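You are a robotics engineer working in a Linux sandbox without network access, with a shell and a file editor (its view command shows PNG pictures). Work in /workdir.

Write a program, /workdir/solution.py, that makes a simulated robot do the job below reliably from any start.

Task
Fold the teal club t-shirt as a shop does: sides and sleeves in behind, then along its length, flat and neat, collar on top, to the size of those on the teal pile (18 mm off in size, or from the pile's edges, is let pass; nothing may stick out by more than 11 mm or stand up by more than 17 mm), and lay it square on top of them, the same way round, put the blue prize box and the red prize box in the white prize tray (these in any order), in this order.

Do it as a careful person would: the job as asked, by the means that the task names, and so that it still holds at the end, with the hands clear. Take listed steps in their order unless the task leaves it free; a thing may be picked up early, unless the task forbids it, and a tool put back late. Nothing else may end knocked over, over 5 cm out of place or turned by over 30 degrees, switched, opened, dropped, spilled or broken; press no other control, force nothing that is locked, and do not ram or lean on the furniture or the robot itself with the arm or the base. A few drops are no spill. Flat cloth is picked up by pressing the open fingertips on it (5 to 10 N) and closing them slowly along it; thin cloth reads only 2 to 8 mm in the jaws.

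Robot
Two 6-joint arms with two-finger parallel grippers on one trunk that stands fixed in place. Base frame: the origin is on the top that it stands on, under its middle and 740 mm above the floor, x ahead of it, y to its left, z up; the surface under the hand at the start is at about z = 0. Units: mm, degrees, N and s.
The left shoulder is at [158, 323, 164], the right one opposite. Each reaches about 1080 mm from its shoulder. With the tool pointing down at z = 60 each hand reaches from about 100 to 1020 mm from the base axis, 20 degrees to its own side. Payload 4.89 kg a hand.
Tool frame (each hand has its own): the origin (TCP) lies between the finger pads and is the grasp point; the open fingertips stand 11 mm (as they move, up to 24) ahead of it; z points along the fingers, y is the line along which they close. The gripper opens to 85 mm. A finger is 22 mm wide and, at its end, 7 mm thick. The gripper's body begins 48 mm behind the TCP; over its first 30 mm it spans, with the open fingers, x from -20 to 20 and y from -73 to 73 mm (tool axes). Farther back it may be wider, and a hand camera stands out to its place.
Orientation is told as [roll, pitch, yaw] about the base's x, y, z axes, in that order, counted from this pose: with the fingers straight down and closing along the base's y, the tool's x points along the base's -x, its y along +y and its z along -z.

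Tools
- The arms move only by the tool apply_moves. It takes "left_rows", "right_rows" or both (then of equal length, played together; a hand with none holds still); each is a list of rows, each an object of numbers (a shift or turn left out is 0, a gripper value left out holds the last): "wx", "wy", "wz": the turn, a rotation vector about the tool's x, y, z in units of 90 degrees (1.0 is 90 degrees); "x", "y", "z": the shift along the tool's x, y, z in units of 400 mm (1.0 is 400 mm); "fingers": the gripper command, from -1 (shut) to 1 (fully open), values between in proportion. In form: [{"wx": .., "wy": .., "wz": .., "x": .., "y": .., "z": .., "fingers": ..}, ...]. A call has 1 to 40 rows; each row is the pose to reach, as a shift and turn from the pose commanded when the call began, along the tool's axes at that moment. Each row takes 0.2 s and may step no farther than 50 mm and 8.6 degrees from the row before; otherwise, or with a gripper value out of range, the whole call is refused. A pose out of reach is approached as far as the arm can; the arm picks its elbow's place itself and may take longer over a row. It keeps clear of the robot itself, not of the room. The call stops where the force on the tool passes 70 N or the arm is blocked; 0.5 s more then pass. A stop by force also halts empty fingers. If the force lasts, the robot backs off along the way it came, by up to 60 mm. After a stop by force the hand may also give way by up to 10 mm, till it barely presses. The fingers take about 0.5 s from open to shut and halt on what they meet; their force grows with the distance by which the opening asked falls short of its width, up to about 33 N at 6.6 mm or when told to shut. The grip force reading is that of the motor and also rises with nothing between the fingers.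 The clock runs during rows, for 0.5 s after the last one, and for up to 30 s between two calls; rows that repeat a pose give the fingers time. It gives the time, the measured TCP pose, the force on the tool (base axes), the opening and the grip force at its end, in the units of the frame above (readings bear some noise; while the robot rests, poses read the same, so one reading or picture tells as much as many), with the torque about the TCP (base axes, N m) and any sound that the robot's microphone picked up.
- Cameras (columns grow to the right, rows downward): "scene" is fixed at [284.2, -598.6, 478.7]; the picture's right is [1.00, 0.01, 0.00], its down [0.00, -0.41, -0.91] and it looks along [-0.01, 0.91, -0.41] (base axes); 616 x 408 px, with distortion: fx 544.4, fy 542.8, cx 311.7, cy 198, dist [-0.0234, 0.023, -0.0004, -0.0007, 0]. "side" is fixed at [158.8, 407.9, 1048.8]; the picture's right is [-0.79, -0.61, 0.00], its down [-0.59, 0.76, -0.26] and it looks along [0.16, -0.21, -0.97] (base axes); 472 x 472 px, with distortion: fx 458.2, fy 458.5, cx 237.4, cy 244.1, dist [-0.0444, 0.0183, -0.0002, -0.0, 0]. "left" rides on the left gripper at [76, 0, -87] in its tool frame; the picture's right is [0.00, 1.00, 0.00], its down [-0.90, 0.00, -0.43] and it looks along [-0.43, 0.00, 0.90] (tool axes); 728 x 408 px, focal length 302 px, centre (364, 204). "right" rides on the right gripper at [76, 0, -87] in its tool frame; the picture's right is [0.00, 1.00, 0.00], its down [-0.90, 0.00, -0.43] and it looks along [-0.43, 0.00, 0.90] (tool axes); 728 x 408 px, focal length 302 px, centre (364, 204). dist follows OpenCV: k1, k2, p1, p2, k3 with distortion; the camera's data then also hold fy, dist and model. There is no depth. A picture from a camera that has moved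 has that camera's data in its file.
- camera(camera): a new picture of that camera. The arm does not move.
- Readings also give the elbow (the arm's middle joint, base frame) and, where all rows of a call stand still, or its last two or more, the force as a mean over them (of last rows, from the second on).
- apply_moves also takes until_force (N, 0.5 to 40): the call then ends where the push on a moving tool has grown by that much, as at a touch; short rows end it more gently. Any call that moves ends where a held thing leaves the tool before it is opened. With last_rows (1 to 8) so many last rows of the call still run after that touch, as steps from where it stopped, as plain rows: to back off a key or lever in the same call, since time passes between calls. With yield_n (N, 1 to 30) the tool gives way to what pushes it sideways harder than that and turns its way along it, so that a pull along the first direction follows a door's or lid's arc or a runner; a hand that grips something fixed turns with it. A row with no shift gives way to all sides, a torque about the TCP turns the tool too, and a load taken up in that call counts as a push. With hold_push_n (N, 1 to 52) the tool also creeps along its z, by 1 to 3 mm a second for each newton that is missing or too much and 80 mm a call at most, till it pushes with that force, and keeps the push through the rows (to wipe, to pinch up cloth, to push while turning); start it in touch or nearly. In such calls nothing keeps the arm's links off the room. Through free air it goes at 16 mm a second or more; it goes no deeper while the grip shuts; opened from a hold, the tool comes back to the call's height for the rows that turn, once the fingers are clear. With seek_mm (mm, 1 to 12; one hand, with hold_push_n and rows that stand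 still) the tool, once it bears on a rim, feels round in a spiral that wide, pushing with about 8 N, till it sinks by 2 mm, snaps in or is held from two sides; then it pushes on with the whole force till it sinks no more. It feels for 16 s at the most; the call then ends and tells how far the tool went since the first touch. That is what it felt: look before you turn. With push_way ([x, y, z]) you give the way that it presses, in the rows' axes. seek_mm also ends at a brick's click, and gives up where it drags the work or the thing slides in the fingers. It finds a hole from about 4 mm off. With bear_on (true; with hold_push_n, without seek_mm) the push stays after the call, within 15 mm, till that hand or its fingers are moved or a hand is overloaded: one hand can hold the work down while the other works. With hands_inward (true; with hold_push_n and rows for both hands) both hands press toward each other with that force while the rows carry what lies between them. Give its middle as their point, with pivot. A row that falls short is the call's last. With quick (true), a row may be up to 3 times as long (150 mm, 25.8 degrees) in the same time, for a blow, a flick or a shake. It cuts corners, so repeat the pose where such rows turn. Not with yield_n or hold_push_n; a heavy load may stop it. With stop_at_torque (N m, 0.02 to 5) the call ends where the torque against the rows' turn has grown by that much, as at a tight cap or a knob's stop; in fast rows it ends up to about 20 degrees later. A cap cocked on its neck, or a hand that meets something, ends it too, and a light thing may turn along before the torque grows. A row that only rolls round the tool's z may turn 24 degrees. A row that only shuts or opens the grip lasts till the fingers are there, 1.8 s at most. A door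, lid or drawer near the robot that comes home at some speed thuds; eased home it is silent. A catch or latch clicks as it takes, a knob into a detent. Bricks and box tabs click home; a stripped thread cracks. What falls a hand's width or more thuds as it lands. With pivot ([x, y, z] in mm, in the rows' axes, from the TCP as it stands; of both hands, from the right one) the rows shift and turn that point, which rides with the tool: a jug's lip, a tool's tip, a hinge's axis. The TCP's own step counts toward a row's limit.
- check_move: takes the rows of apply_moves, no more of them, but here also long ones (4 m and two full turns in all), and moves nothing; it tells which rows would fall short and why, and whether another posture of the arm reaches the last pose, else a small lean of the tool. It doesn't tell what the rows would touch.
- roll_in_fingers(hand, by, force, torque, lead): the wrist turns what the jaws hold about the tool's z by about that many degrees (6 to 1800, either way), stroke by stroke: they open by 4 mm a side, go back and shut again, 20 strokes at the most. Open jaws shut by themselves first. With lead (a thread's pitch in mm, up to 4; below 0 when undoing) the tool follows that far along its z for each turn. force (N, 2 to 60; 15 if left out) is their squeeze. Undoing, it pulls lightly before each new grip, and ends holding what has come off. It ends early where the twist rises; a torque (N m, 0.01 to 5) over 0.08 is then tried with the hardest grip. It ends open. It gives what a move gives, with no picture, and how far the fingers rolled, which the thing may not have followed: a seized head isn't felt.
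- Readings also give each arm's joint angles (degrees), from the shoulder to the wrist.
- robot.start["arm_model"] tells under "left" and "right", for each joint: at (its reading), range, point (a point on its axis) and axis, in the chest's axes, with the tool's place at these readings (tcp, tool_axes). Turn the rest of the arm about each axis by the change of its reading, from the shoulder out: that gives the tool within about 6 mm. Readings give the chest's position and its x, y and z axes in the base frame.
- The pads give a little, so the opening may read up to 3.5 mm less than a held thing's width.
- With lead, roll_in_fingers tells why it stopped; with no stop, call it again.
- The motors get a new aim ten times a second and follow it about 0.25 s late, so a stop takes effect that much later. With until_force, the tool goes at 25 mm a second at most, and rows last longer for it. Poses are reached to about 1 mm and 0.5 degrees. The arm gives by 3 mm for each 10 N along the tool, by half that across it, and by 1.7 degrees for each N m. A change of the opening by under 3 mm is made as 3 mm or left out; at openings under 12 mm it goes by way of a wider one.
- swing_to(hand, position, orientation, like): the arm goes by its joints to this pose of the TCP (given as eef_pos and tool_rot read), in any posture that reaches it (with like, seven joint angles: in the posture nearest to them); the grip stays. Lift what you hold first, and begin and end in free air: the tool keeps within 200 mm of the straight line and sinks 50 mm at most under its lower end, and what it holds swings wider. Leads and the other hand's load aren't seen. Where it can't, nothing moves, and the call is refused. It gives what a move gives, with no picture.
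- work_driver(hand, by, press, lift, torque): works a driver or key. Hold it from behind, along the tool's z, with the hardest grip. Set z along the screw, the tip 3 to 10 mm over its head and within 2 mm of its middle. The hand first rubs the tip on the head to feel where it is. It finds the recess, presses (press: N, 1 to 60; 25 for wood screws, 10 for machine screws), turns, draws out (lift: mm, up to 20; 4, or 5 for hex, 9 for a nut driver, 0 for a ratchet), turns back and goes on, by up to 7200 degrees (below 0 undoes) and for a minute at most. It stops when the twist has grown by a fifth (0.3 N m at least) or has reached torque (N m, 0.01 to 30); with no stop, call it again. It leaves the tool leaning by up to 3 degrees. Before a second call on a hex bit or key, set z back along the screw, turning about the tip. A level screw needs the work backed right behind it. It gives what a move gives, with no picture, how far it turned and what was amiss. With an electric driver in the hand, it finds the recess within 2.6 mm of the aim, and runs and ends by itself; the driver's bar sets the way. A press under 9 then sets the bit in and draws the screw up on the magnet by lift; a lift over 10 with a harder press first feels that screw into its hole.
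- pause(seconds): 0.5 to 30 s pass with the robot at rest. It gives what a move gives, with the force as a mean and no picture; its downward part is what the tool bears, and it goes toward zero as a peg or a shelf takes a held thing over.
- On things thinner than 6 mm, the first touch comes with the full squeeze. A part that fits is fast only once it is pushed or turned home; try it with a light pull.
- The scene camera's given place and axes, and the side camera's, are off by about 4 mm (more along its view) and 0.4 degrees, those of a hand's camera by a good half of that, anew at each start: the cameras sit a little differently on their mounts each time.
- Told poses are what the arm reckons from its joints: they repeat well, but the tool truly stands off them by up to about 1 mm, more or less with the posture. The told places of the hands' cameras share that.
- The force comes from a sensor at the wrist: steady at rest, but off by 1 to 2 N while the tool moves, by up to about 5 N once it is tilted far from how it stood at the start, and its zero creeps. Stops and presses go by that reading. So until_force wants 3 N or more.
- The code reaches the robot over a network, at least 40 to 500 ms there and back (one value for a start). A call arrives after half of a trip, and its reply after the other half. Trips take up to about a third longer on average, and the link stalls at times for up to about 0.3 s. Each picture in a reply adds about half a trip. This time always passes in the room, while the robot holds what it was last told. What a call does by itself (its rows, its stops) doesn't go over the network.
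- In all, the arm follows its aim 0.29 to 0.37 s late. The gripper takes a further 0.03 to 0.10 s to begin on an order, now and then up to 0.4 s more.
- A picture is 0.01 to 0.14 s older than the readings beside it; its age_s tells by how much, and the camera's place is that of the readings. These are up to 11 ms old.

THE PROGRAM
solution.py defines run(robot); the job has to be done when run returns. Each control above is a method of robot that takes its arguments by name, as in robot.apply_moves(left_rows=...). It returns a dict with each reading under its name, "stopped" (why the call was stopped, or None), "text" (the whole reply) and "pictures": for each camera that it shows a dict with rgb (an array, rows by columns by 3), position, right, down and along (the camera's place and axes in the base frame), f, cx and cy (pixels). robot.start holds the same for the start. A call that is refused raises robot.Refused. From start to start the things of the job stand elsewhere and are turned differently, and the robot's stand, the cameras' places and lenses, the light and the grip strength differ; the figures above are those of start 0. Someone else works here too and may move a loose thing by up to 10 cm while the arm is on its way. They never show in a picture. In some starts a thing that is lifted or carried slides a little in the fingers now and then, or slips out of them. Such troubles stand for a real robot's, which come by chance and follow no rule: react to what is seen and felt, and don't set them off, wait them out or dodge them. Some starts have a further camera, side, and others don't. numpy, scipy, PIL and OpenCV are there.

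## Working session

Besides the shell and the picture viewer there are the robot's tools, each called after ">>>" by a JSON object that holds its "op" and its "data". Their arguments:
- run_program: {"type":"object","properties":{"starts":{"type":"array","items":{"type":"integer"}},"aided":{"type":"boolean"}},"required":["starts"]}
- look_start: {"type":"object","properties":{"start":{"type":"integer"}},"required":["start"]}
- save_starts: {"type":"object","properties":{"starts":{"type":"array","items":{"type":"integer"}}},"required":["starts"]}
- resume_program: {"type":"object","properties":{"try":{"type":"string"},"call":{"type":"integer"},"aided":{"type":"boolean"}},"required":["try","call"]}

Start 0 reads:
clock: 0.0
left_eef_pos: [441.4, 615.9, 315.0]
left_tool_rot: [0.0, -0.1, 0.0]
left_ft_force: [0.0, 0.0, 0.0]
left_torque: [0.0, 0.0, 0.0]
left_width: 85.2
left_gripper_force: 0.0
left_joint angles: [-45.4, -11.4, 0.0, 104.8, 93.5, 89.9, -45.4]
left_elbow: [6.0, 354.8, 581.0]
right_eef_pos: [383.6, 61.0, 311.8]
right_tool_rot: [0.0, 0.0, 0.0]
right_ft_force: [0.0, 0.0, 0.0]
right_torque: [0.0, 0.0, 0.0]
right_width: 85.2
right_gripper_force: 0.1
right_joint angles: [42.7, 9.9, 0.0, 84.3, 94.2, 90.0, 42.7]
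right_elbow: [109.0, -365.0, 582.8]
chest position: [0.1, 0.2, 163.9]
chest axes: [[1.0, 0.0, 0.0], [0.0, 1.0, 0.0], [0.0, 0.0, 1.0]]
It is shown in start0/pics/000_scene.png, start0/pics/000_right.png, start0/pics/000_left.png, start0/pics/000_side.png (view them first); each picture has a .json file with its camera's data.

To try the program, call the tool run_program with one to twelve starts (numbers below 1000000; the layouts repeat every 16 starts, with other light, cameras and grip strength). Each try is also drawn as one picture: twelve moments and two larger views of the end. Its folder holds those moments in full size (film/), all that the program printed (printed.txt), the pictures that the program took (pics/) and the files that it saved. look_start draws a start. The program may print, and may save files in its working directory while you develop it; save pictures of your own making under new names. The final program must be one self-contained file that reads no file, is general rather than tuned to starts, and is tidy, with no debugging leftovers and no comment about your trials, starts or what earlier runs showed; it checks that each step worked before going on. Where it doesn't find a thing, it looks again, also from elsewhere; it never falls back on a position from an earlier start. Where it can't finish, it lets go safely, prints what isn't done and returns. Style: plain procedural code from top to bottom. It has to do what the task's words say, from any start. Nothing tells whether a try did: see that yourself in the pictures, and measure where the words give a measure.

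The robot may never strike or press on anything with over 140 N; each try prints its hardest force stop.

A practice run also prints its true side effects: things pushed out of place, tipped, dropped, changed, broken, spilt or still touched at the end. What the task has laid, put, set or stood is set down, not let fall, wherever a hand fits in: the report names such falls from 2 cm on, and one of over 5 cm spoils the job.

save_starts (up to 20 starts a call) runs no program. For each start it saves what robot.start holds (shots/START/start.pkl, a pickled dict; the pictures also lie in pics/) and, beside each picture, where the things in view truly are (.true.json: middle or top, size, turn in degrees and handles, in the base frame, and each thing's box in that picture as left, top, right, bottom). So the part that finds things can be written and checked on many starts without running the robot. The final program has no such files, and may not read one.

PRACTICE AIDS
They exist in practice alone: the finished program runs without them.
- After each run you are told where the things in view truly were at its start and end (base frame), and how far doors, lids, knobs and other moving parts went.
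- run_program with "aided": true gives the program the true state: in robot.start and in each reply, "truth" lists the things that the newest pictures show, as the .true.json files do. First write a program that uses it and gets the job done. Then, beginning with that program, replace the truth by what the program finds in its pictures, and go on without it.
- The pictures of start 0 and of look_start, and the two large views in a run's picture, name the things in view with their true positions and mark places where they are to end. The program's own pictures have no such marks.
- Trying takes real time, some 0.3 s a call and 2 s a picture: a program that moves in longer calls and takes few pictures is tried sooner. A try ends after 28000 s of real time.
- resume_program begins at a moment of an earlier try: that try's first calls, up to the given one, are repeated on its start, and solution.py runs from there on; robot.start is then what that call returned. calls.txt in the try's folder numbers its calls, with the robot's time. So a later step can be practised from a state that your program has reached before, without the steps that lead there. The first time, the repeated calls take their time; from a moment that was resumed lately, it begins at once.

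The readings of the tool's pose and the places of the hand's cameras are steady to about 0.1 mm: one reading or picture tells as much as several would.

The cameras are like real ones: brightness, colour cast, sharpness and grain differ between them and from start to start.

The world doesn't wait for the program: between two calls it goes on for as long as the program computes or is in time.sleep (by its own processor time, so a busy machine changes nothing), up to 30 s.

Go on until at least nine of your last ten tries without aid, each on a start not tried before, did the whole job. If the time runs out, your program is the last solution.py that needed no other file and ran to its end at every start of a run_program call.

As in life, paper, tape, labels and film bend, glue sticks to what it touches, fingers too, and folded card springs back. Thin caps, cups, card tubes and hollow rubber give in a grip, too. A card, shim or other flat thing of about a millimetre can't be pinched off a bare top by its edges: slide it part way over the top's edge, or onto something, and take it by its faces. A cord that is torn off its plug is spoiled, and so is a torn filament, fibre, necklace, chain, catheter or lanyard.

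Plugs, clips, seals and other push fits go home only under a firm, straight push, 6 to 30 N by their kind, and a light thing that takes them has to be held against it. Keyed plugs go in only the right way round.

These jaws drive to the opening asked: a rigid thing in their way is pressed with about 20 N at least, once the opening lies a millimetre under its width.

```bash
cd /workdir; ls -laR . | head -60; cat start0/pics/*.json; nproc; free -g; python3 -c "import numpy, scipy, cv2, PIL; print(numpy.__version__, scipy.__version__, cv2.__version__, PIL.__version__)"; pip list 2>/dev/null
```

```text
.:
total 16
drwxr-xr-x  4 agent agent 4096 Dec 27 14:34 .
drwxr-xr-x 22 root  root  4096 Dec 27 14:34 ..
drwxr-xr-x  2 agent agent 4096 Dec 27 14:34 pics
drwxr-xr-x  3 agent agent 4096 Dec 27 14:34 start0

./pics:
total 8
drwxr-xr-x 2 agent agent 4096 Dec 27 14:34 .
drwxr-xr-x 4 agent agent 4096 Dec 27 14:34 ..

./start0:
total 12
drwxr-xr-x 3 agent agent 4096 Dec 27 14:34 .
drwxr-xr-x 4 agent agent 4096 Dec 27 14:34 ..
drwxr-xr-x 2 agent agent 4096 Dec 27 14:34 pics

./start0/pics:
total 1416
drwxr-xr-x 2 agent agent   4096 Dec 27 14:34 .
drwxr-xr-x 3 agent agent   4096 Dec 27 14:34 ..
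-rw-r--r-- 1 agent agent    194 Jan  1  1970 000_left.json
-rw-r--r-- 1 agent agent 396869 Jan  1  1970 000_left.png
-rw-r--r-- 1 agent agent    189 Jan  1  1970 000_right.json
-rw-r--r-- 1 agent agent 316690 Jan  1  1970 000_right.png
-rw-r--r-- 1 agent agent    271 Jan  1  1970 000_scene.json
-rw-r--r-- 1 agent agent 349818 Jan  1  1970 000_scene.png
-rw-r--r-- 1 agent agent    274 Jan  1  1970 000_side.json
-rw-r--r-- 1 agent agent 355405 Jan  1  1970 000_side.png
{"position": [365.6, 615.7, 401.8], "right": [-0.0014, 1.0, -0.0008], "down": [0.9019, 0.0016, 0.4319], "along": [0.4319, -0.0002, -0.9019], "f": 301.5, "cx": 364.0, "cy": 204.0, "age_s": 0.018}{"position": [307.4, 61.0, 398.8], "right": [-0.0007, 1.0, 0.0001], "down": [0.9024, 0.0005, 0.431], "along": [0.431, 0.0004, -0.9024], "f": 301.5, "cx": 364.0, "cy": 204.0, "age_s": 0.039}{"position": [284.2, -598.6, 478.7], "right": [1.0, 0.0078, 0.0], "down": [0.0032, -0.4051, -0.9143], "along": [-0.0072, 0.9142, -0.4051], "f": 544.4, "cx": 311.7, "cy": 198.0, "fy": 542.8, "dist": [-0.0234, 0.023, -0.0004, -0.0007, 0], "model": "radial", "age_s": 0.054}{"position": [158.8, 407.9, 1048.8], "right": [-0.7902, -0.6129, 0.0], "down": [-0.5918, 0.7629, -0.2603], "along": [0.1595, -0.2056, -0.9655], "f": 458.2, "cx": 237.4, "cy": 244.1, "fy": 458.5, "dist": [-0.0444, 0.0183, -0.0002, -0.0, 0], "model": "radial", "age_s": 0.081}2
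               total        used        free      shared  buff/cache   available
Mem:               3           0           3           0           0           3
Swap:              0           0           0
2.3.5 1.16.1 4.12.0 12.3.0
```

View /workdir/start0/pics/000_scene.png

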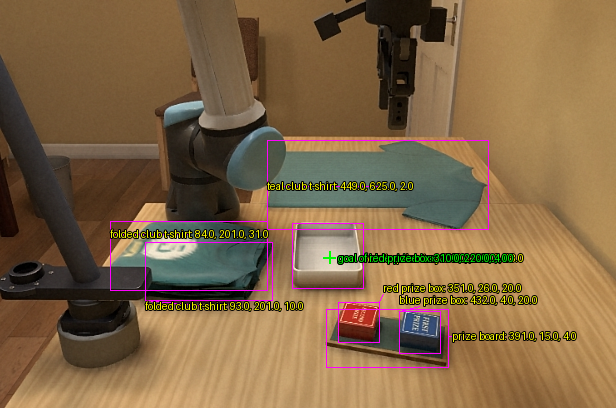

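View /workdir/start0/pics/000_side.png

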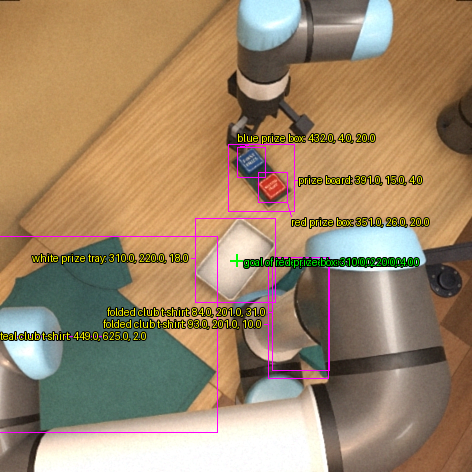

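View /workdir/start0/pics/000_right.png

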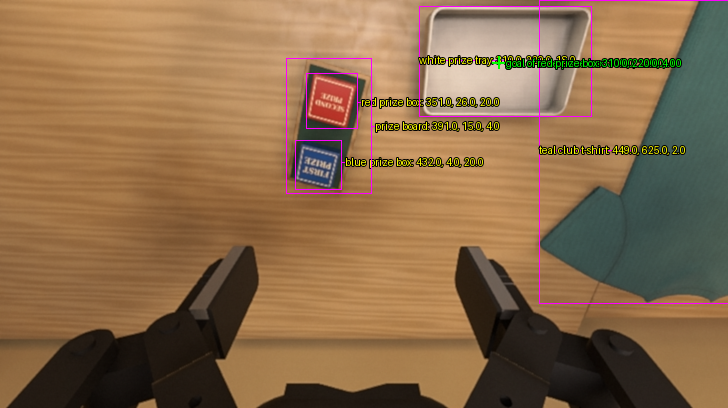

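View /workdir/start0/pics/000_left.png

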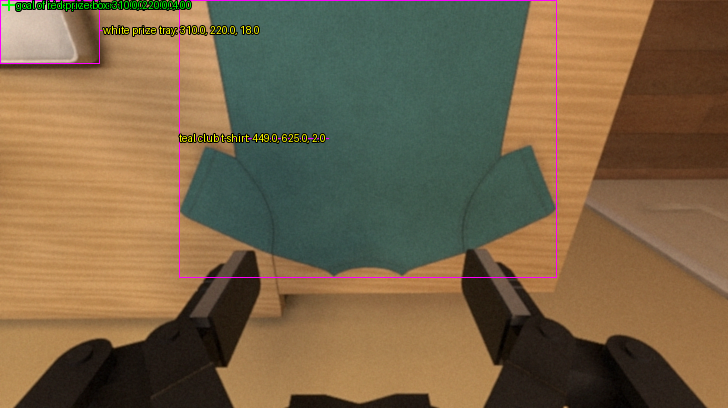

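>>> {"op": "save_starts", "data": {"starts": [0,1,2,3,4,5,6,7,8,9,10,11,12,13,14,15]}}

```text
shots/0: start.pkl, pics/000_scene.true.json, pics/000_right.true.json, pics/000_left.true.json, pics/000_side.true.json
shots/1: start.pkl, pics/000_scene.true.json, pics/000_right.true.json, pics/000_left.true.json, pics/000_side.true.json
shots/2: start.pkl, pics/000_scene.true.json, pics/000_right.true.json, pics/000_left.true.json, pics/000_side.true.json
shots/3: start.pkl, pics/000_scene.true.json, pics/000_right.true.json, pics/000_left.true.json, pics/000_side.true.json
shots/4: start.pkl, pics/000_scene.true.json, pics/000_right.true.json, pics/000_left.true.json, pics/000_side.true.json
shots/5: start.pkl, pics/000_scene.true.json, pics/000_right.true.json, pics/000_left.true.json, pics/000_side.true.json
shots/6: start.pkl, pics/000_scene.true.json, pics/000_right.true.json, pics/000_left.true.json, pics/000_side.true.json
shots/7: start.pkl, pics/000_scene.true.json, pics/000_right.true.json, pics/000_left.true.json, pics/000_side.true.json
shots/8: start.pkl, pics/000_scene.true.json, pics/000_right.true.json, pics/000_left.true.json, pics/000_side.true.json
shots/9: start.pkl, pics/000_scene.true.json, pics/000_right.true.json, pics/000_left.true.json, pics/000_side.true.json
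shots/10: start.pkl, pics/000_scene.true.json, pics/000_right.true.json, pics/000_left.true.json, pics/000_side.true.json
shots/11: start.pkl, pics/000_scene.true.json, pics/000_right.true.json, pics/000_left.true.json, pics/000_side.true.json
shots/12: start.pkl, pics/000_scene.true.json, pics/000_right.true.json, pics/000_left.true.json, pics/000_side.true.json
shots/13: start.pkl, pics/000_scene.true.json, pics/000_right.true.json, pics/000_left.true.json, pics/000_side.true.json
shots/14: start.pkl, pics/000_scene.true.json, pics/000_right.true.json, pics/000_left.true.json, pics/000_side.true.json
shots/15: start.pkl, pics/000_scene.true.json, pics/000_right.true.json, pics/000_left.true.json, pics/000_side.true.json
```

```bash
cd /workdir; ls shots/0 shots/0/pics shots/1/pics; cat shots/0/pics/000_scene.true.json; echo; python3 -c "
import pickle
s=pickle.load(open('shots/0/start.pkl','rb'))
for k,v in s.items():
    if k=='pictures':
        for c,p in v.items(): print(c,{a:(b if a!='rgb' else b.shape) for a,b in p.items()})
    else: print(k,repr(v))
"
```

```text
shots/0:
pics
start.pkl

shots/0/pics:
000_left.json
000_left.png
000_left.true.json
000_right.json
000_right.png
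000_right.true.json
000_scene.json
000_scene.png
000_scene.true.json
000_side.json
000_side.png
000_side.true.json

shots/1/pics:
000_left.json
000_left.png
000_left.true.json
000_right.json
000_right.png
000_right.true.json
000_scene.json
000_scene.png
000_scene.true.json
000_side.json
000_side.png
000_side.true.json
{"time_s": 0.0, "things": [{"name": "teal club t-shirt", "centre": [449.0, 625.0, 2.0], "corners": [[189.0, 807.0, 3.0], [189.0, 443.0, 2.0], [576.0, 350.0, 3.0], [576.0, 900.0, 3.0]], "top_z": 7.0, "own_corners": [[189.0, 443.0, 2.0], [189.0, 807.0, 3.0], [576.0, 900.0, 3.0], [576.0, 350.0, 3.0]], "lies_open": 1.0, "neck": [673.0, 625.0, 2.0], "box": [267, 140, 488, 229]}, {"name": "blue prize box", "centre": [432.0, 4.0, 20.0], "size": [50.0, 50.0, 24.0], "yaw": -105.0, "tilt": 0, "foot_top_z": [8.0, 32.0], "box": [399, 311, 440, 353]}, {"name": "prize tray", "top": [310.0, 220.0, 4.0], "size": [164.0, 104.0], "yaw": -90.0}, {"name": "red prize box", "centre": [351.0, 26.0, 20.0], "size": [50.0, 50.0, 24.0], "yaw": -105.0, "tilt": 0, "foot_top_z": [8.0, 32.0], "box": [338, 302, 379, 342]}, {"name": "prize board", "centre": [391.0, 15.0, 4.0], "size": [80.0, 160.0, 8.0], "yaw": -105.0, "tilt": 0, "foot_top_z": [0.0, 8.0], "box": [326, 309, 448, 367]}, {"name": "white prize tray", "centre": [310.0, 220.0, 18.0], "size": [170.0, 110.0, 35.0], "yaw": -90.0, "tilt": 0, "foot_top_z": [0.0, 35.0], "box": [292, 223, 363, 288]}, {"name": "folded club t-shirt", "centre": [84.0, 201.0, 31.0], "size": [215.0, 244.0, 21.0], "yaw": -93.0, "tilt": 0, "foot_top_z": [21.0, 41.0], "box": [110, 221, 267, 290]}, {"name": "folded club t-shirt", "centre": [93.0, 201.0, 10.0], "size": [215.0, 244.0, 21.0], "yaw": -96.0, "tilt": 0, "foot_top_z": [-2.0, 22.0], "box": [145, 242, 272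, 300]}]}
stopped None
text 'clock: 0.0\nleft_eef_pos: [441.4, 615.9, 315.0]\nleft_tool_rot: [0.0, -0.1, 0.0]\nleft_ft_force: [0.0, 0.0, 0.0]\nleft_torque: [0.0, 0.0, 0.0]\nleft_width: 85.2\nleft_gripper_force: 0.0\nleft_joint angles: [-45.4, -11.4, 0.0, 104.8, 93.5, 89.9, -45.4]\nleft_elbow: [6.0, 354.8, 581.0]\nright_eef_pos: [383.6, 61.0, 311.8]\nright_tool_rot: [0.0, 0.0, 0.0]\nright_ft_force: [0.0, 0.0, 0.0]\nright_torque: [0.0, 0.0, 0.0]\nright_width: 85.2\nright_gripper_force: 0.1\nright_joint angles: [42.7, 9.9, 0.0, 84.3, 94.2, 90.0, 42.7]\nright_elbow: [109.0, -365.0, 582.8]\nchest position: [0.1, 0.2, 163.9]\nchest axes: [[1.0, 0.0, 0.0], [0.0, 1.0, 0.0], [0.0, 0.0, 1.0]]'
clock 0.0
left_eef_pos [441.4, 615.9, 315.0]
left_tool_rot [0.0, -0.1, 0.0]
left_ft_force [0.0, 0.0, 0.0]
left_torque [0.0, 0.0, 0.0]
left_width 85.2
left_gripper_force 0.0
left_joint angles [-45.4, -11.4, 0.0, 104.8, 93.5, 89.9, -45.4]
left_elbow [6.0, 354.8, 581.0]
right_eef_pos [383.6, 61.0, 311.8]
right_tool_rot [0.0, 0.0, 0.0]
right_ft_force [0.0, 0.0, 0.0]
right_torque [0.0, 0.0, 0.0]
right_width 85.2
right_gripper_force 0.1
right_joint angles [42.7, 9.9, 0.0, 84.3, 94.2, 90.0, 42.7]
right_elbow [109.0, -365.0, 582.8]
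chest position [0.1, 0.2, 163.9]
chest axes [[1.0, 0.0, 0.0], [0.0, 1.0, 0.0], [0.0, 0.0, 1.0]]
scene {'position': array([ 284.2, -598.6,  478.7]), 'right': array([1.    , 0.0078, 0.    ]), 'down': array([ 0.0032, -0.4051, -0.9143]), 'along': array([-0.0072,  0.9142, -0.4051]), 'f': 544.4, 'cx': 311.7, 'cy': 198.0, 'fy': 542.8, 'dist': array([-0.0234,  0.023 , -0.0004, -0.0007,  0.    ]), 'model': 'radial', 'age_s': 0.054, 'rgb': (408, 616, 3)}
right {'position': array([307.4,  61. , 398.8]), 'right': array([-7.e-04,  1.e+00,  1.e-04]), 'down': array([9.024e-01, 5.000e-04, 4.310e-01]), 'along': array([ 4.310e-01,  4.000e-04, -9.024e-01]), 'f': 301.5, 'cx': 364.0, 'cy': 204.0, 'age_s': 0.039, 'rgb': (408, 728, 3)}
left {'position': array([365.6, 615.7, 401.8]), 'right': array([-1.4e-03,  1.0e+00, -8.0e-04]), 'down': array([0.9019, 0.0016, 0.4319]), 'along': array([ 4.319e-01, -2.000e-04, -9.019e-01]), 'f': 301.5, 'cx': 364.0, 'cy': 204.0, 'age_s': 0.018, 'rgb': (408, 728, 3)}
side {'position': array([ 158.8,  407.9, 1048.8]), 'right': array([-0.7902, -0.6129,  0.    ]), 'down': array([-0.5918,  0.7629, -0.2603]), 'along': array([ 0.1595, -0.2056, -0.9655]), 'f': 458.2, 'cx': 237.4, 'cy': 244.1, 'fy': 458.5, 'dist': array([-0.0444,  0.0183, -0.0002, -0.    ,  0.    ]), 'model': 'radial', 'age_s': 0.081, 'rgb': (472, 472, 3)}
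arm_model {'left': {'at': [-45.39, -11.41, 0.0, 104.85, 93.45, 89.94, -45.37], 'range': [[-170.0, 170.0], [-95.0, 112.0], [0.0, 0.0], [2.0, 164.0], [-66.0, 273.0], [-170.0, 170.0], [-175.0, 175.0]], 'point': [[60.0, 420.0, 0.0], [158.2, 323.1, 0.0], [158.2, 323.1, 0.0], [5.9, 355.2, 416.6], [280.7, 633.8, 393.1], [371.1, 544.6, 393.1], [441.5, 615.7, 293.2]], 'axis': [[0.0, 0.0, -1.0], [-0.7119, 0.7023, 0.0], [0.0, 0.0, 0.0], [-0.7119, 0.7023, 0.0], [0.7119, -0.7023, 0.0], [0.7023, 0.7119, 0.0003], [-0.001, 0.0005, 1.0]], 'slides': [False, False, False, False, False, False, False], 'tcp': [441.6, 615.7, 151.1], 'tool_axes': [[-1.0, -0.0003, -0.001], [-0.0003, 1.0, -0.0005], [0.001, -0.0005, -1.0]]}, 'right': {'at': [42.7, 9.89, 0.0, 84.35, 94.24, 90.0, 42.71], 'range': [[-170.0, 170.0], [-95.0, 112.0], [0.0, 0.0], [2.0, 164.0], [-66.0, 273.0], [-170.0, 170.0], [-175.0, 175.0]], 'point': [[60.0, -420.0, 0.0], [-33.6, -318.6, 0.0], [-33.6, -318.6, 0.0], [108.9, -365.3, 418.7], [396.2, -100.3, 389.8], [310.1, -6.9, 389.8], [383.6, 60.9, 289.7]], 'axis': [[0.0, 0.0, 1.0], [-0.6781, 0.735, 0.0], [0.0, 0.0, 0.0], [-0.6781, 0.735, 0.0], [0.6781, -0.735, 0.0], [-0.735, -0.6781, 0.0], [0.0, 0.0, -1.0]], 'slides': [False, False, False, False, False, False, False], 'tcp': [383.6, 60.9, 147.7], 'tool_axes': [[-1.0, 0.0002, 0.0], [0.0002, 1.0, 0.0], [0.0, 0.0, -1.0]]}}
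```

```bash
cd /workdir; python3 -c "
import pickle, json, glob
for i in range(16):
    s=pickle.load(open(f'shots/{i}/start.pkl','rb'))
    print('==',i, list(s['pictures']), s['left_eef_pos'], s['left_tool_rot'], s['right_eef_pos'], s['right_tool_rot'], s.get('chest position'), s['pictures']['scene']['position'], s['pictures'].get('side',{}).get('position'))
    seen=set()
    for f in glob.glob(f'shots/{i}/pics/*.true.json'):
        t=json.load(open(f))
        if isinstance(t,dict): t=t.get('things',t)
        for o in t:
            k=json.dumps({a:b for a,b in o.items() if a!='box'})
            seen.add(k)
    for k in sorted(seen): print('   ',k)
"
```

```text
== 0 ['scene', 'right', 'left', 'side'] [441.4, 615.9, 315.0] [0.0, -0.1, 0.0] [383.6, 61.0, 311.8] [0.0, 0.0, 0.0] [0.1, 0.2, 163.9] [ 284.2 -598.6  478.7] [ 158.8  407.9 1048.8]
    {"name": "blue prize box", "centre": [432.0, 4.0, 20.0], "size": [50.0, 50.0, 24.0], "yaw": -105.0, "tilt": 0, "foot_top_z": [8.0, 32.0]}
    {"name": "folded club t-shirt", "centre": [84.0, 201.0, 31.0], "size": [215.0, 244.0, 21.0], "yaw": -93.0, "tilt": 0, "foot_top_z": [21.0, 41.0]}
    {"name": "folded club t-shirt", "centre": [93.0, 201.0, 10.0], "size": [215.0, 244.0, 21.0], "yaw": -96.0, "tilt": 0, "foot_top_z": [-2.0, 22.0]}
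    {"name": "prize board", "centre": [391.0, 15.0, 4.0], "size": [80.0, 160.0, 8.0], "yaw": -105.0, "tilt": 0, "foot_top_z": [0.0, 8.0]}
    {"name": "prize tray", "top": [310.0, 220.0, 4.0], "size": [164.0, 104.0], "yaw": -90.0}
    {"name": "red prize box", "centre": [351.0, 26.0, 20.0], "size": [50.0, 50.0, 24.0], "yaw": -105.0, "tilt": 0, "foot_top_z": [8.0, 32.0]}
    {"name": "teal club t-shirt", "centre": [449.0, 625.0, 2.0], "corners": [[189.0, 807.0, 3.0], [189.0, 443.0, 2.0], [576.0, 350.0, 3.0], [576.0, 900.0, 3.0]], "top_z": 7.0, "own_corners": [[189.0, 443.0, 2.0], [189.0, 807.0, 3.0], [576.0, 900.0, 3.0], [576.0, 350.0, 3.0]], "lies_open": 1.0, "neck": [673.0, 625.0, 2.0]}
    {"name": "white prize tray", "centre": [310.0, 220.0, 18.0], "size": [170.0, 110.0, 35.0], "yaw": -90.0, "tilt": 0, "foot_top_z": [0.0, 35.0]}
== 1 ['scene', 'right', 'left', 'side'] [392.3, 577.0, 316.6] [0.0, 0.0, 0.0] [474.7, 8.3, 328.8] [0.0, 0.0, 0.0] [0.1, -0.2, 164.1] [ 618.5 -531.9  427.9] [ 240.   -61.2 1006.3]
    {"name": "blue prize box", "centre": [359.0, 18.0, 20.0], "size": [50.0, 50.0, 24.0], "yaw": 87.0, "tilt": 0, "foot_top_z": [8.0, 32.0]}
    {"name": "prize board", "centre": [401.0, 16.0, 4.0], "size": [80.0, 160.0, 8.0], "yaw": 87.0, "tilt": 0, "foot_top_z": [0.0, 8.0]}
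    {"name": "prize tray", "top": [315.0, 223.0, 4.0], "size": [164.0, 104.0], "yaw": -94.0}
    {"name": "red prize box", "centre": [443.0, 13.0, 20.0], "size": [50.0, 50.0, 24.0], "yaw": 87.0, "tilt": 0, "foot_top_z": [8.0, 32.0]}
    {"name": "teal club t-shirt", "centre": [430.0, 640.0, 2.0], "corners": [[173.0, 826.0, 3.0], [167.0, 462.0, 2.0], [553.0, 363.0, 3.0], [561.0, 912.0, 3.0]], "top_z": 7.0, "own_corners": [[167.0, 462.0, 2.0], [173.0, 826.0, 3.0], [561.0, 912.0, 3.0], [553.0, 363.0, 3.0]], "lies_open": 1.0, "neck": [654.0, 636.0, 2.0]}
    {"name": "white prize tray", "centre": [315.0, 223.0, 18.0], "size": [170.0, 110.0, 35.0], "yaw": -94.0, "tilt": 0, "foot_top_z": [0.0, 35.0]}
== 2 ['scene', 'right', 'left', 'side'] [440.8, 667.2, 267.3] [0.1, -0.1, 0.1] [384.8, 57.0, 302.2] [0.1, 0.0, -0.1] [0.0, 0.0, 164.0] [ 343.2 -578.4  370.2] [ 196.5  182.9 1055.9]
    {"name": "blue prize box", "centre": [357.0, 60.0, 20.0], "size": [50.0, 50.0, 24.0], "yaw": -90.0, "tilt": 0, "foot_top_z": [8.0, 32.0]}
    {"name": "folded club t-shirt", "centre": [80.0, 193.0, 31.0], "size": [215.0, 244.0, 21.0], "yaw": -92.0, "tilt": 0, "foot_top_z": [21.0, 41.0]}
    {"name": "folded club t-shirt", "centre": [89.0, 195.0, 10.0], "size": [215.0, 244.0, 21.0], "yaw": -94.0, "tilt": 0, "foot_top_z": [-2.0, 22.0]}
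    {"name": "prize board", "centre": [315.0, 60.0, 4.0], "size": [80.0, 160.0, 8.0], "yaw": -90.0, "tilt": 0, "foot_top_z": [0.0, 8.0]}
    {"name": "prize tray", "top": [315.0, 233.0, 4.0], "size": [164.0, 104.0], "yaw": -92.0}
    {"name": "red prize box", "centre": [273.0, 60.0, 20.0], "size": [50.0, 50.0, 24.0], "yaw": -90.0, "tilt": 0, "foot_top_z": [8.0, 32.0]}
    {"name": "teal club t-shirt", "centre": [473.0, 638.0, 2.0], "corners": [[212.0, 819.0, 3.0], [214.0, 454.0, 2.0], [601.0, 364.0, 3.0], [598.0, 913.0, 3.0]], "top_z": 7.0, "own_corners": [[214.0, 454.0, 2.0], [212.0, 819.0, 3.0], [598.0, 913.0, 3.0], [601.0, 364.0, 3.0]], "lies_open": 1.0, "neck": [697.0, 639.0, 2.0]}
    {"name": "white prize tray", "centre": [315.0, 233.0, 18.0], "size": [170.0, 110.0, 35.0], "yaw": -92.0, "tilt": 0, "foot_top_z": [0.0, 35.0]}
== 3 ['scene', 'right', 'left', 'side'] [344.0, 511.0, 288.4] [0.0, 0.0, 0.1] [475.0, 8.7, 332.5] [0.0, 0.0, 0.0] [-0.0, -0.1, 164.0] [  77.  1102.6  439.6] [ 353.7  544.8 1050.5]
    {"name": "blue prize box", "centre": [381.0, -31.0, 20.0], "size": [50.0, 50.0, 24.0], "yaw": 168.0, "tilt": 0, "foot_top_z": [8.0, 32.0]}
    {"name": "prize board", "centre": [390.0, 11.0, 4.0], "size": [80.0, 160.0, 8.0], "yaw": 168.0, "tilt": 0, "foot_top_z": [0.0, 8.0]}
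    {"name": "prize tray", "top": [310.0, 220.0, 4.0], "size": [164.0, 104.0], "yaw": -90.0}
    {"name": "red prize box", "centre": [398.0, 52.0, 20.0], "size": [50.0, 50.0, 24.0], "yaw": 168.0, "tilt": 0, "foot_top_z": [8.0, 32.0]}
    {"name": "teal club t-shirt", "centre": [478.0, 647.0, 2.0], "corners": [[220.0, 832.0, 3.0], [216.0, 467.0, 2.0], [602.0, 371.0, 3.0], [608.0, 920.0, 3.0]], "top_z": 7.0, "own_corners": [[216.0, 467.0, 2.0], [220.0, 832.0, 3.0], [608.0, 920.0, 3.0], [602.0, 371.0, 3.0]], "lies_open": 1.0, "neck": [702.0, 645.0, 2.0]}
    {"name": "white prize tray", "centre": [310.0, 220.0, 18.0], "size": [170.0, 110.0, 35.0], "yaw": -90.0, "tilt": 0, "foot_top_z": [0.0, 35.0]}
== 4 ['scene', 'right', 'left', 'side'] [382.7, 513.0, 320.0] [0.0, 0.0, 0.0] [467.5, 82.1, 326.8] [0.0, 0.0, 0.0] [0.1, 0.1, 164.0] [ 188.3 1092.5  484.8] [ 132.9  118.7 1052. ]
    {"name": "blue prize box", "centre": [348.0, 14.0, 20.0], "size": [50.0, 50.0, 24.0], "yaw": 117.0, "tilt": 0, "foot_top_z": [8.0, 32.0]}
    {"name": "prize board", "centre": [385.0, 32.0, 4.0], "size": [80.0, 160.0, 8.0], "yaw": 117.0, "tilt": 0, "foot_top_z": [0.0, 8.0]}
    {"name": "prize tray", "top": [314.0, 237.0, 4.0], "size": [164.0, 104.0], "yaw": -90.0}
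    {"name": "red prize box", "centre": [423.0, 51.0, 20.0], "size": [50.0, 50.0, 24.0], "yaw": 117.0, "tilt": 0, "foot_top_z": [8.0, 32.0]}
    {"name": "teal club t-shirt", "centre": [451.0, 640.0, 2.0], "corners": [[190.0, 821.0, 2.0], [192.0, 456.0, 2.0], [579.0, 366.0, 3.0], [576.0, 915.0, 3.0]], "top_z": 7.0, "own_corners": [[192.0, 456.0, 2.0], [190.0, 821.0, 2.0], [576.0, 915.0, 3.0], [579.0, 366.0, 3.0]], "lies_open": 1.0, "neck": [675.0, 641.0, 2.0]}
    {"name": "white prize tray", "centre": [314.0, 237.0, 18.0], "size": [170.0, 110.0, 35.0], "yaw": -90.0, "tilt": 0, "foot_top_z": [0.0, 35.0]}
== 5 ['scene', 'right', 'left', 'side'] [516.9, 600.4, 252.2] [0.0, 0.0, 0.0] [467.2, 85.1, 284.1] [-0.1, 0.1, 0.0] [-0.0, -0.1, 164.1] [ 166.  -570.7  525.6] [ 122.2  -33.5 1010.9]
    {"name": "blue prize box", "centre": [369.0, 58.0, 20.0], "size": [50.0, 50.0, 24.0], "yaw": 28.0, "tilt": 0, "foot_top_z": [8.0, 32.0]}
    {"name": "prize board", "centre": [389.0, 21.0, 4.0], "size": [80.0, 160.0, 8.0], "yaw": 28.0, "tilt": 0, "foot_top_z": [0.0, 8.0]}
    {"name": "prize tray", "top": [309.0, 217.0, 4.0], "size": [164.0, 104.0], "yaw": -89.0}
    {"name": "red prize box", "centre": [409.0, -16.0, 20.0], "size": [50.0, 50.0, 24.0], "yaw": 28.0, "tilt": 0, "foot_top_z": [8.0, 32.0]}
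    {"name": "teal club t-shirt", "centre": [412.0, 650.0, 2.0], "corners": [[144.0, 479.0, 2.0], [526.0, 370.0, 3.0], [551.0, 918.0, 3.0], [161.0, 843.0, 3.0]], "top_z": 7.0, "own_corners": [[144.0, 479.0, 2.0], [161.0, 843.0, 3.0], [551.0, 918.0, 3.0], [526.0, 370.0, 3.0]], "lies_open": 1.0, "neck": [636.0, 639.0, 2.0]}
    {"name": "white prize tray", "centre": [309.0, 217.0, 18.0], "size": [170.0, 110.0, 35.0], "yaw": -89.0, "tilt": 0, "foot_top_z": [0.0, 35.0]}
== 6 ['scene', 'right', 'left', 'side'] [482.0, 585.2, 329.4] [-0.1, 0.1, 0.0] [465.8, 90.2, 310.7] [0.0, 0.0, 0.0] [0.0, 0.0, 164.1] [ 340.2 1108.7  503.2] [  76.6   70.6 1020.2]
    {"name": "blue prize box", "centre": [418.0, 44.0, 20.0], "size": [50.0, 50.0, 24.0], "yaw": -91.0, "tilt": 0, "foot_top_z": [8.0, 32.0]}
    {"name": "prize board", "centre": [376.0, 44.0, 4.0], "size": [80.0, 160.0, 8.0], "yaw": -91.0, "tilt": 0, "foot_top_z": [0.0, 8.0]}
    {"name": "prize tray", "top": [310.0, 220.0, 4.0], "size": [164.0, 104.0], "yaw": -90.0}
    {"name": "red prize box", "centre": [334.0, 45.0, 20.0], "size": [50.0, 50.0, 24.0], "yaw": -91.0, "tilt": 0, "foot_top_z": [8.0, 32.0]}
    {"name": "teal club t-shirt", "centre": [460.0, 657.0, 2.0], "corners": [[197.0, 834.0, 3.0], [204.0, 470.0, 2.0], [592.0, 385.0, 3.0], [582.0, 934.0, 3.0]], "top_z": 7.0, "own_corners": [[204.0, 470.0, 2.0], [197.0, 834.0, 3.0], [582.0, 934.0, 3.0], [592.0, 385.0, 3.0]], "lies_open": 1.0, "neck": [684.0, 661.0, 2.0]}
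    {"name": "white prize tray", "centre": [310.0, 220.0, 18.0], "size": [170.0, 110.0, 35.0], "yaw": -90.0, "tilt": 0, "foot_top_z": [0.0, 35.0]}
== 7 ['scene', 'right', 'left', 'side'] [453.7, 639.2, 301.0] [0.1, 0.0, 0.0] [384.9, 52.3, 291.4] [0.0, 0.0, 0.0] [0.1, 0.1, 163.9] [ 562.7 -544.8  477.2] [ -35.3  -25.7 1365.4]
    {"name": "blue prize box", "centre": [344.0, 56.0, 20.0], "size": [50.0, 50.0, 24.0], "yaw": -62.0, "tilt": 0, "foot_top_z": [8.0, 32.0]}
    {"name": "prize board", "centre": [307.0, 36.0, 4.0], "size": [80.0, 160.0, 8.0], "yaw": -62.0, "tilt": 0, "foot_top_z": [0.0, 8.0]}
    {"name": "prize tray", "top": [260.0, 220.0, 4.0], "size": [164.0, 104.0], "yaw": -90.0}
    {"name": "red prize box", "centre": [270.0, 16.0, 20.0], "size": [50.0, 50.0, 24.0], "yaw": -62.0, "tilt": 0, "foot_top_z": [8.0, 32.0]}
    {"name": "teal club t-shirt", "centre": [403.0, 659.0, 2.0], "corners": [[148.0, 847.0, 3.0], [139.0, 483.0, 2.0], [523.0, 381.0, 3.0], [537.0, 930.0, 3.0]], "top_z": 7.0, "own_corners": [[139.0, 483.0, 2.0], [148.0, 847.0, 3.0], [537.0, 930.0, 3.0], [523.0, 381.0, 3.0]], "lies_open": 1.0, "neck": [627.0, 653.0, 2.0]}
    {"name": "white prize tray", "centre": [260.0, 220.0, 18.0], "size": [170.0, 110.0, 35.0], "yaw": -90.0, "tilt": 0, "foot_top_z": [0.0, 35.0]}
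== 8 ['scene', 'right', 'left', 'side'] [420.2, 567.3, 332.4] [0.0, 0.0, 0.0] [388.1, 13.4, 332.1] [0.0, 0.0, 0.0] [-0.1, 0.0, 164.0] [ 418.5 1073.6  536.2] [  74.8   41.6 1383.5]
    {"name": "blue prize box", "centre": [357.0, 60.0, 20.0], "size": [50.0, 50.0, 24.0], "yaw": -90.0, "tilt": 0, "foot_top_z": [8.0, 32.0]}
    {"name": "prize board", "centre": [315.0, 60.0, 4.0], "size": [80.0, 160.0, 8.0], "yaw": -90.0, "tilt": 0, "foot_top_z": [0.0, 8.0]}
    {"name": "prize tray", "top": [310.0, 220.0, 4.0], "size": [164.0, 104.0], "yaw": -90.0}
    {"name": "red prize box", "centre": [273.0, 60.0, 20.0], "size": [50.0, 50.0, 24.0], "yaw": -90.0, "tilt": 0, "foot_top_z": [8.0, 32.0]}
    {"name": "teal club t-shirt", "centre": [439.0, 643.0, 2.0], "corners": [[184.0, 831.0, 3.0], [175.0, 466.0, 2.0], [560.0, 366.0, 3.0], [572.0, 914.0, 3.0]], "top_z": 8.0, "own_corners": [[175.0, 466.0, 2.0], [184.0, 831.0, 3.0], [572.0, 914.0, 3.0], [560.0, 366.0, 3.0]], "lies_open": 1.0, "neck": [663.0, 638.0, 2.0]}
    {"name": "white prize tray", "centre": [310.0, 220.0, 18.0], "size": [170.0, 110.0, 35.0], "yaw": -90.0, "tilt": 0, "foot_top_z": [0.0, 35.0]}
== 9 ['scene', 'right', 'left', 'side'] [460.2, 475.3, 312.1] [0.0, -0.1, 0.0] [465.0, 93.5, 296.3] [0.0, 0.0, 0.0] [0.1, 0.1, 164.1] [ 593.8 -541.6  339.4] [ 125.    22.9 1013.7]
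    {"name": "blue prize box", "centre": [357.0, 60.0, 20.0], "size": [50.0, 50.0, 24.0], "yaw": -90.0, "tilt": 0, "foot_top_z": [8.0, 32.0]}
    {"name": "prize board", "centre": [315.0, 60.0, 4.0], "size": [80.0, 160.0, 8.0], "yaw": -90.0, "tilt": 0, "foot_top_z": [0.0, 8.0]}
    {"name": "prize tray", "top": [316.0, 228.0, 4.0], "size": [164.0, 104.0], "yaw": -93.0}
    {"name": "red prize box", "centre": [273.0, 60.0, 20.0], "size": [50.0, 50.0, 24.0], "yaw": -90.0, "tilt": 0, "foot_top_z": [8.0, 32.0]}
    {"name": "teal club t-shirt", "centre": [449.0, 625.0, 2.0], "corners": [[189.0, 807.0, 3.0], [189.0, 443.0, 2.0], [576.0, 350.0, 3.0], [576.0, 900.0, 3.0]], "top_z": 7.0, "own_corners": [[189.0, 443.0, 2.0], [189.0, 807.0, 3.0], [576.0, 900.0, 3.0], [576.0, 350.0, 3.0]], "lies_open": 1.0, "neck": [673.0, 625.0, 2.0]}
    {"name": "white prize tray", "centre": [316.0, 228.0, 18.0], "size": [170.0, 110.0, 35.0], "yaw": -93.0, "tilt": 0, "foot_top_z": [0.0, 35.0]}
== 10 ['scene', 'right', 'left', 'side'] [331.8, 507.4, 267.4] [0.0, 0.0, 0.0] [653.9, -282.0, 267.8] [0.0, -0.1, 0.0] [-0.2, -0.0, 164.0] [ 617.4 1127.3  414.3] [ 489.9  163.7 1170.6]
    {"name": "blue prize box", "centre": [354.0, 38.0, 20.0], "size": [50.0, 50.0, 24.0], "yaw": 52.0, "tilt": 0, "foot_top_z": [8.0, 32.0]}
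    {"name": "folded club t-shirt", "centre": [82.0, 217.0, 31.0], "size": [215.0, 244.0, 21.0], "yaw": -85.0, "tilt": 0, "foot_top_z": [21.0, 41.0]}
    {"name": "prize tray", "top": [305.0, 227.0, 4.0], "size": [164.0, 104.0], "yaw": -90.0}
    {"name": "red prize box", "centre": [420.0, -14.0, 20.0], "size": [50.0, 50.0, 24.0], "yaw": 52.0, "tilt": 0, "foot_top_z": [8.0, 32.0]}
    {"name": "teal club t-shirt", "centre": [459.0, 654.0, 2.0], "corners": [[203.0, 841.0, 3.0], [196.0, 476.0, 2.0], [581.0, 377.0, 3.0], [591.0, 926.0, 3.0]], "top_z": 7.0, "own_corners": [[196.0, 476.0, 2.0], [203.0, 841.0, 3.0], [591.0, 926.0, 3.0], [581.0, 377.0, 3.0]], "lies_open": 1.0, "neck": [683.0, 650.0, 2.0]}
    {"name": "white prize tray", "centre": [305.0, 227.0, 18.0], "size": [170.0, 110.0, 35.0], "yaw": -90.0, "tilt": 0, "foot_top_z": [0.0, 35.0]}
== 11 ['scene', 'right', 'left', 'side'] [402.8, 539.6, 326.1] [0.0, 0.0, 0.0] [383.2, 66.0, 276.4] [0.0, -0.1, 0.0] [-0.1, 0.1, 164.0] [ 251.8 1128.2  453.6] [  27.1  195.1 1070.1]
    {"name": "blue prize box", "centre": [371.0, -27.0, 20.0], "size": [50.0, 50.0, 24.0], "yaw": 170.0, "tilt": 0, "foot_top_z": [8.0, 32.0]}
    {"name": "folded club t-shirt", "centre": [85.0, 198.0, 31.0], "size": [215.0, 244.0, 21.0], "yaw": -86.0, "tilt": 0, "foot_top_z": [21.0, 41.0]}
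    {"name": "folded club t-shirt", "centre": [96.0, 206.0, 10.0], "size": [215.0, 244.0, 21.0], "yaw": -88.0, "tilt": 0, "foot_top_z": [-2.0, 22.0]}
    {"name": "prize board", "centre": [378.0, 15.0, 4.0], "size": [80.0, 160.0, 8.0], "yaw": 170.0, "tilt": 0, "foot_top_z": [0.0, 8.0]}
    {"name": "prize tray", "top": [310.0, 220.0, 4.0], "size": [164.0, 104.0], "yaw": -90.0}
    {"name": "red prize box", "centre": [386.0, 56.0, 20.0], "size": [50.0, 50.0, 24.0], "yaw": 170.0, "tilt": 0, "foot_top_z": [8.0, 32.0]}
    {"name": "teal club t-shirt", "centre": [447.0, 657.0, 2.0], "corners": [[180.0, 485.0, 2.0], [562.0, 377.0, 3.0], [585.0, 926.0, 3.0], [195.0, 850.0, 3.0]], "top_z": 7.0, "own_corners": [[180.0, 485.0, 2.0], [195.0, 850.0, 3.0], [585.0, 926.0, 3.0], [562.0, 377.0, 3.0]], "lies_open": 1.0, "neck": [671.0, 647.0, 2.0]}
    {"name": "white prize tray", "centre": [310.0, 220.0, 18.0], "size": [170.0, 110.0, 35.0], "yaw": -90.0, "tilt": 0, "foot_top_z": [0.0, 35.0]}
== 12 ['scene', 'right', 'left', 'side'] [500.9, 627.0, 328.2] [0.0, 0.0, 0.0] [385.6, 45.6, 323.3] [0.0, 0.0, 0.0] [-0.0, 0.1, 163.9] [ 533.7 -611.8  385.5] [ 101.7  211.3 1067.3]
    {"name": "blue prize box", "centre": [348.0, 63.0, 20.0], "size": [50.0, 50.0, 24.0], "yaw": -17.0, "tilt": 0, "foot_top_z": [8.0, 32.0]}
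    {"name": "prize board", "centre": [336.0, 23.0, 4.0], "size": [80.0, 160.0, 8.0], "yaw": -17.0, "tilt": 0, "foot_top_z": [0.0, 8.0]}
    {"name": "prize tray", "top": [310.0, 224.0, 4.0], "size": [164.0, 104.0], "yaw": -87.0}
    {"name": "red prize box", "centre": [323.0, -17.0, 20.0], "size": [50.0, 50.0, 24.0], "yaw": -17.0, "tilt": 0, "foot_top_z": [8.0, 32.0]}
    {"name": "teal club t-shirt", "centre": [430.0, 664.0, 2.0], "corners": [[172.0, 848.0, 3.0], [169.0, 483.0, 2.0], [555.0, 389.0, 3.0], [559.0, 937.0, 3.0]], "top_z": 7.0, "own_corners": [[169.0, 483.0, 2.0], [172.0, 848.0, 3.0], [559.0, 937.0, 3.0], [555.0, 389.0, 3.0]], "lies_open": 1.0, "neck": [654.0, 662.0, 2.0]}
    {"name": "white prize tray", "centre": [310.0, 224.0, 18.0], "size": [170.0, 110.0, 35.0], "yaw": -87.0, "tilt": 0, "foot_top_z": [0.0, 35.0]}
== 13 ['scene', 'right', 'left', 'side'] [486.2, 549.0, 340.9] [-0.1, -0.1, 0.3] [474.1, 14.2, 289.3] [0.0, 0.1, 0.0] [-0.1, -0.0, 164.1] [ 317.5 1084.2  473.8] [ 405.9  566.1 1002.4]
    {"name": "blue prize box", "centre": [406.0, 3.0, 20.0], "size": [50.0, 50.0, 24.0], "yaw": -120.0, "tilt": 0, "foot_top_z": [8.0, 32.0]}
    {"name": "prize board", "centre": [370.0, 24.0, 4.0], "size": [80.0, 160.0, 8.0], "yaw": -120.0, "tilt": 0, "foot_top_z": [0.0, 8.0]}
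    {"name": "prize tray", "top": [310.0, 220.0, 4.0], "size": [164.0, 104.0], "yaw": -90.0}
    {"name": "red prize box", "centre": [333.0, 45.0, 20.0], "size": [50.0, 50.0, 24.0], "yaw": -120.0, "tilt": 0, "foot_top_z": [8.0, 32.0]}
    {"name": "teal club t-shirt", "centre": [449.0, 625.0, 2.0], "corners": [[189.0, 807.0, 3.0], [189.0, 443.0, 2.0], [576.0, 350.0, 3.0], [576.0, 900.0, 3.0]], "top_z": 7.0, "own_corners": [[189.0, 443.0, 2.0], [189.0, 807.0, 3.0], [576.0, 900.0, 3.0], [576.0, 350.0, 3.0]], "lies_open": 1.0, "neck": [673.0, 625.0, 2.0]}
    {"name": "white prize tray", "centre": [310.0, 220.0, 18.0], "size": [170.0, 110.0, 35.0], "yaw": -90.0, "tilt": 0, "foot_top_z": [0.0, 35.0]}
== 14 ['scene', 'right', 'left', 'side'] [412.8, 444.3, 234.9] [0.1, -0.2, 0.0] [466.8, 86.7, 291.3] [0.0, 0.0, 0.0] [-0.1, -0.1, 163.9] [  45.4 1100.8  373.2] [ 133.4  557.2 1011.1]
    {"name": "blue prize box", "centre": [415.0, 7.0, 20.0], "size": [50.0, 50.0, 24.0], "yaw": -126.0, "tilt": 0, "foot_top_z": [8.0, 32.0]}
    {"name": "prize board", "centre": [381.0, 32.0, 4.0], "size": [80.0, 160.0, 8.0], "yaw": -126.0, "tilt": 0, "foot_top_z": [0.0, 8.0]}
    {"name": "prize tray", "top": [311.0, 218.0, 4.0], "size": [164.0, 104.0], "yaw": -91.0}
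    {"name": "red prize box", "centre": [347.0, 57.0, 20.0], "size": [50.0, 50.0, 24.0], "yaw": -126.0, "tilt": 0, "foot_top_z": [8.0, 32.0]}
    {"name": "teal club t-shirt", "centre": [426.0, 652.0, 2.0], "corners": [[161.0, 478.0, 2.0], [544.0, 373.0, 3.0], [561.0, 922.0, 3.0], [172.0, 842.0, 3.0]], "top_z": 7.0, "own_corners": [[161.0, 478.0, 2.0], [172.0, 842.0, 3.0], [561.0, 922.0, 3.0], [544.0, 373.0, 3.0]], "lies_open": 1.0, "neck": [650.0, 645.0, 2.0]}
    {"name": "white prize tray", "centre": [311.0, 218.0, 18.0], "size": [170.0, 110.0, 35.0], "yaw": -91.0, "tilt": 0, "foot_top_z": [0.0, 35.0]}
== 15 ['scene', 'right', 'left', 'side'] [554.6, 587.7, 330.5] [0.1, 0.0, 0.1] [472.6, 44.4, 264.1] [0.0, 0.0, 0.0] [-0.1, -0.1, 164.0] [ 105.1 1023.2  528.1] [ 242.5  227.2 1412.8]
    {"name": "blue prize box", "centre": [401.0, -3.0, 20.0], "size": [50.0, 50.0, 24.0], "yaw": -132.0, "tilt": 0, "foot_top_z": [8.0, 32.0]}
    {"name": "prize board", "centre": [369.0, 25.0, 4.0], "size": [80.0, 160.0, 8.0], "yaw": -132.0, "tilt": 0, "foot_top_z": [0.0, 8.0]}
    {"name": "prize tray", "top": [315.0, 226.0, 4.0], "size": [164.0, 104.0], "yaw": -87.0}
    {"name": "red prize box", "centre": [338.0, 53.0, 20.0], "size": [50.0, 50.0, 24.0], "yaw": -132.0, "tilt": 0, "foot_top_z": [8.0, 32.0]}
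    {"name": "teal club t-shirt", "centre": [449.0, 625.0, 2.0], "corners": [[189.0, 807.0, 3.0], [189.0, 443.0, 2.0], [576.0, 350.0, 3.0], [576.0, 900.0, 3.0]], "top_z": 7.0, "own_corners": [[189.0, 443.0, 2.0], [189.0, 807.0, 3.0], [576.0, 900.0, 3.0], [576.0, 350.0, 3.0]], "lies_open": 1.0, "neck": [673.0, 625.0, 2.0]}
    {"name": "white prize tray", "centre": [315.0, 226.0, 18.0], "size": [170.0, 110.0, 35.0], "yaw": -87.0, "tilt": 0, "foot_top_z": [0.0, 35.0]}
```

```bash
cd /workdir; mkdir -p v; python3 -c "
import pickle, cv2, numpy as np
for cam,name,cols in (('scene','scene',3),('side','side',4)):
    ims=[]
    for i in range(16):
        s=pickle.load(open(f'shots/{i}/start.pkl','rb'))
        im=s['pictures'][cam]['rgb'][:,:,::-1].copy()
        print(cam,i,im.shape)
        im=cv2.resize(im,(616,408) if cam=='scene' else (472,472))
        cv2.putText(im,str(i),(5,25),0,0.9,(0,255,255),2)
        ims.append(im)
    while len(ims)%cols: ims.append(ims[0]*0)
    g=np.vstack([np.hstack(ims[k:k+cols]) for k in range(0,len(ims),cols)])
    cv2.imwrite(f'v/{name}.png',g)
"
```

```text
scene 0 (408, 616, 3)
scene 1 (408, 616, 3)
scene 2 (408, 616, 3)
scene 3 (408, 616, 3)
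scene 4 (408, 616, 3)
scene 5 (408, 616, 3)
scene 6 (408, 616, 3)
scene 7 (408, 616, 3)
scene 8 (408, 616, 3)
scene 9 (408, 616, 3)
scene 10 (408, 616, 3)
scene 11 (408, 616, 3)
scene 12 (408, 616, 3)
scene 13 (408, 616, 3)
scene 14 (408, 616, 3)
scene 15 (408, 616, 3)
side 0 (472, 472, 3)
side 1 (472, 472, 3)
side 2 (472, 472, 3)
side 3 (472, 472, 3)
side 4 (472, 472, 3)
side 5 (472, 472, 3)
side 6 (472, 472, 3)
side 7 (472, 472, 3)
side 8 (472, 472, 3)
side 9 (472, 472, 3)
side 10 (472, 472, 3)
side 11 (472, 472, 3)
side 12 (472, 472, 3)
side 13 (472, 472, 3)
side 14 (472, 472, 3)
side 15 (472, 472, 3)
```

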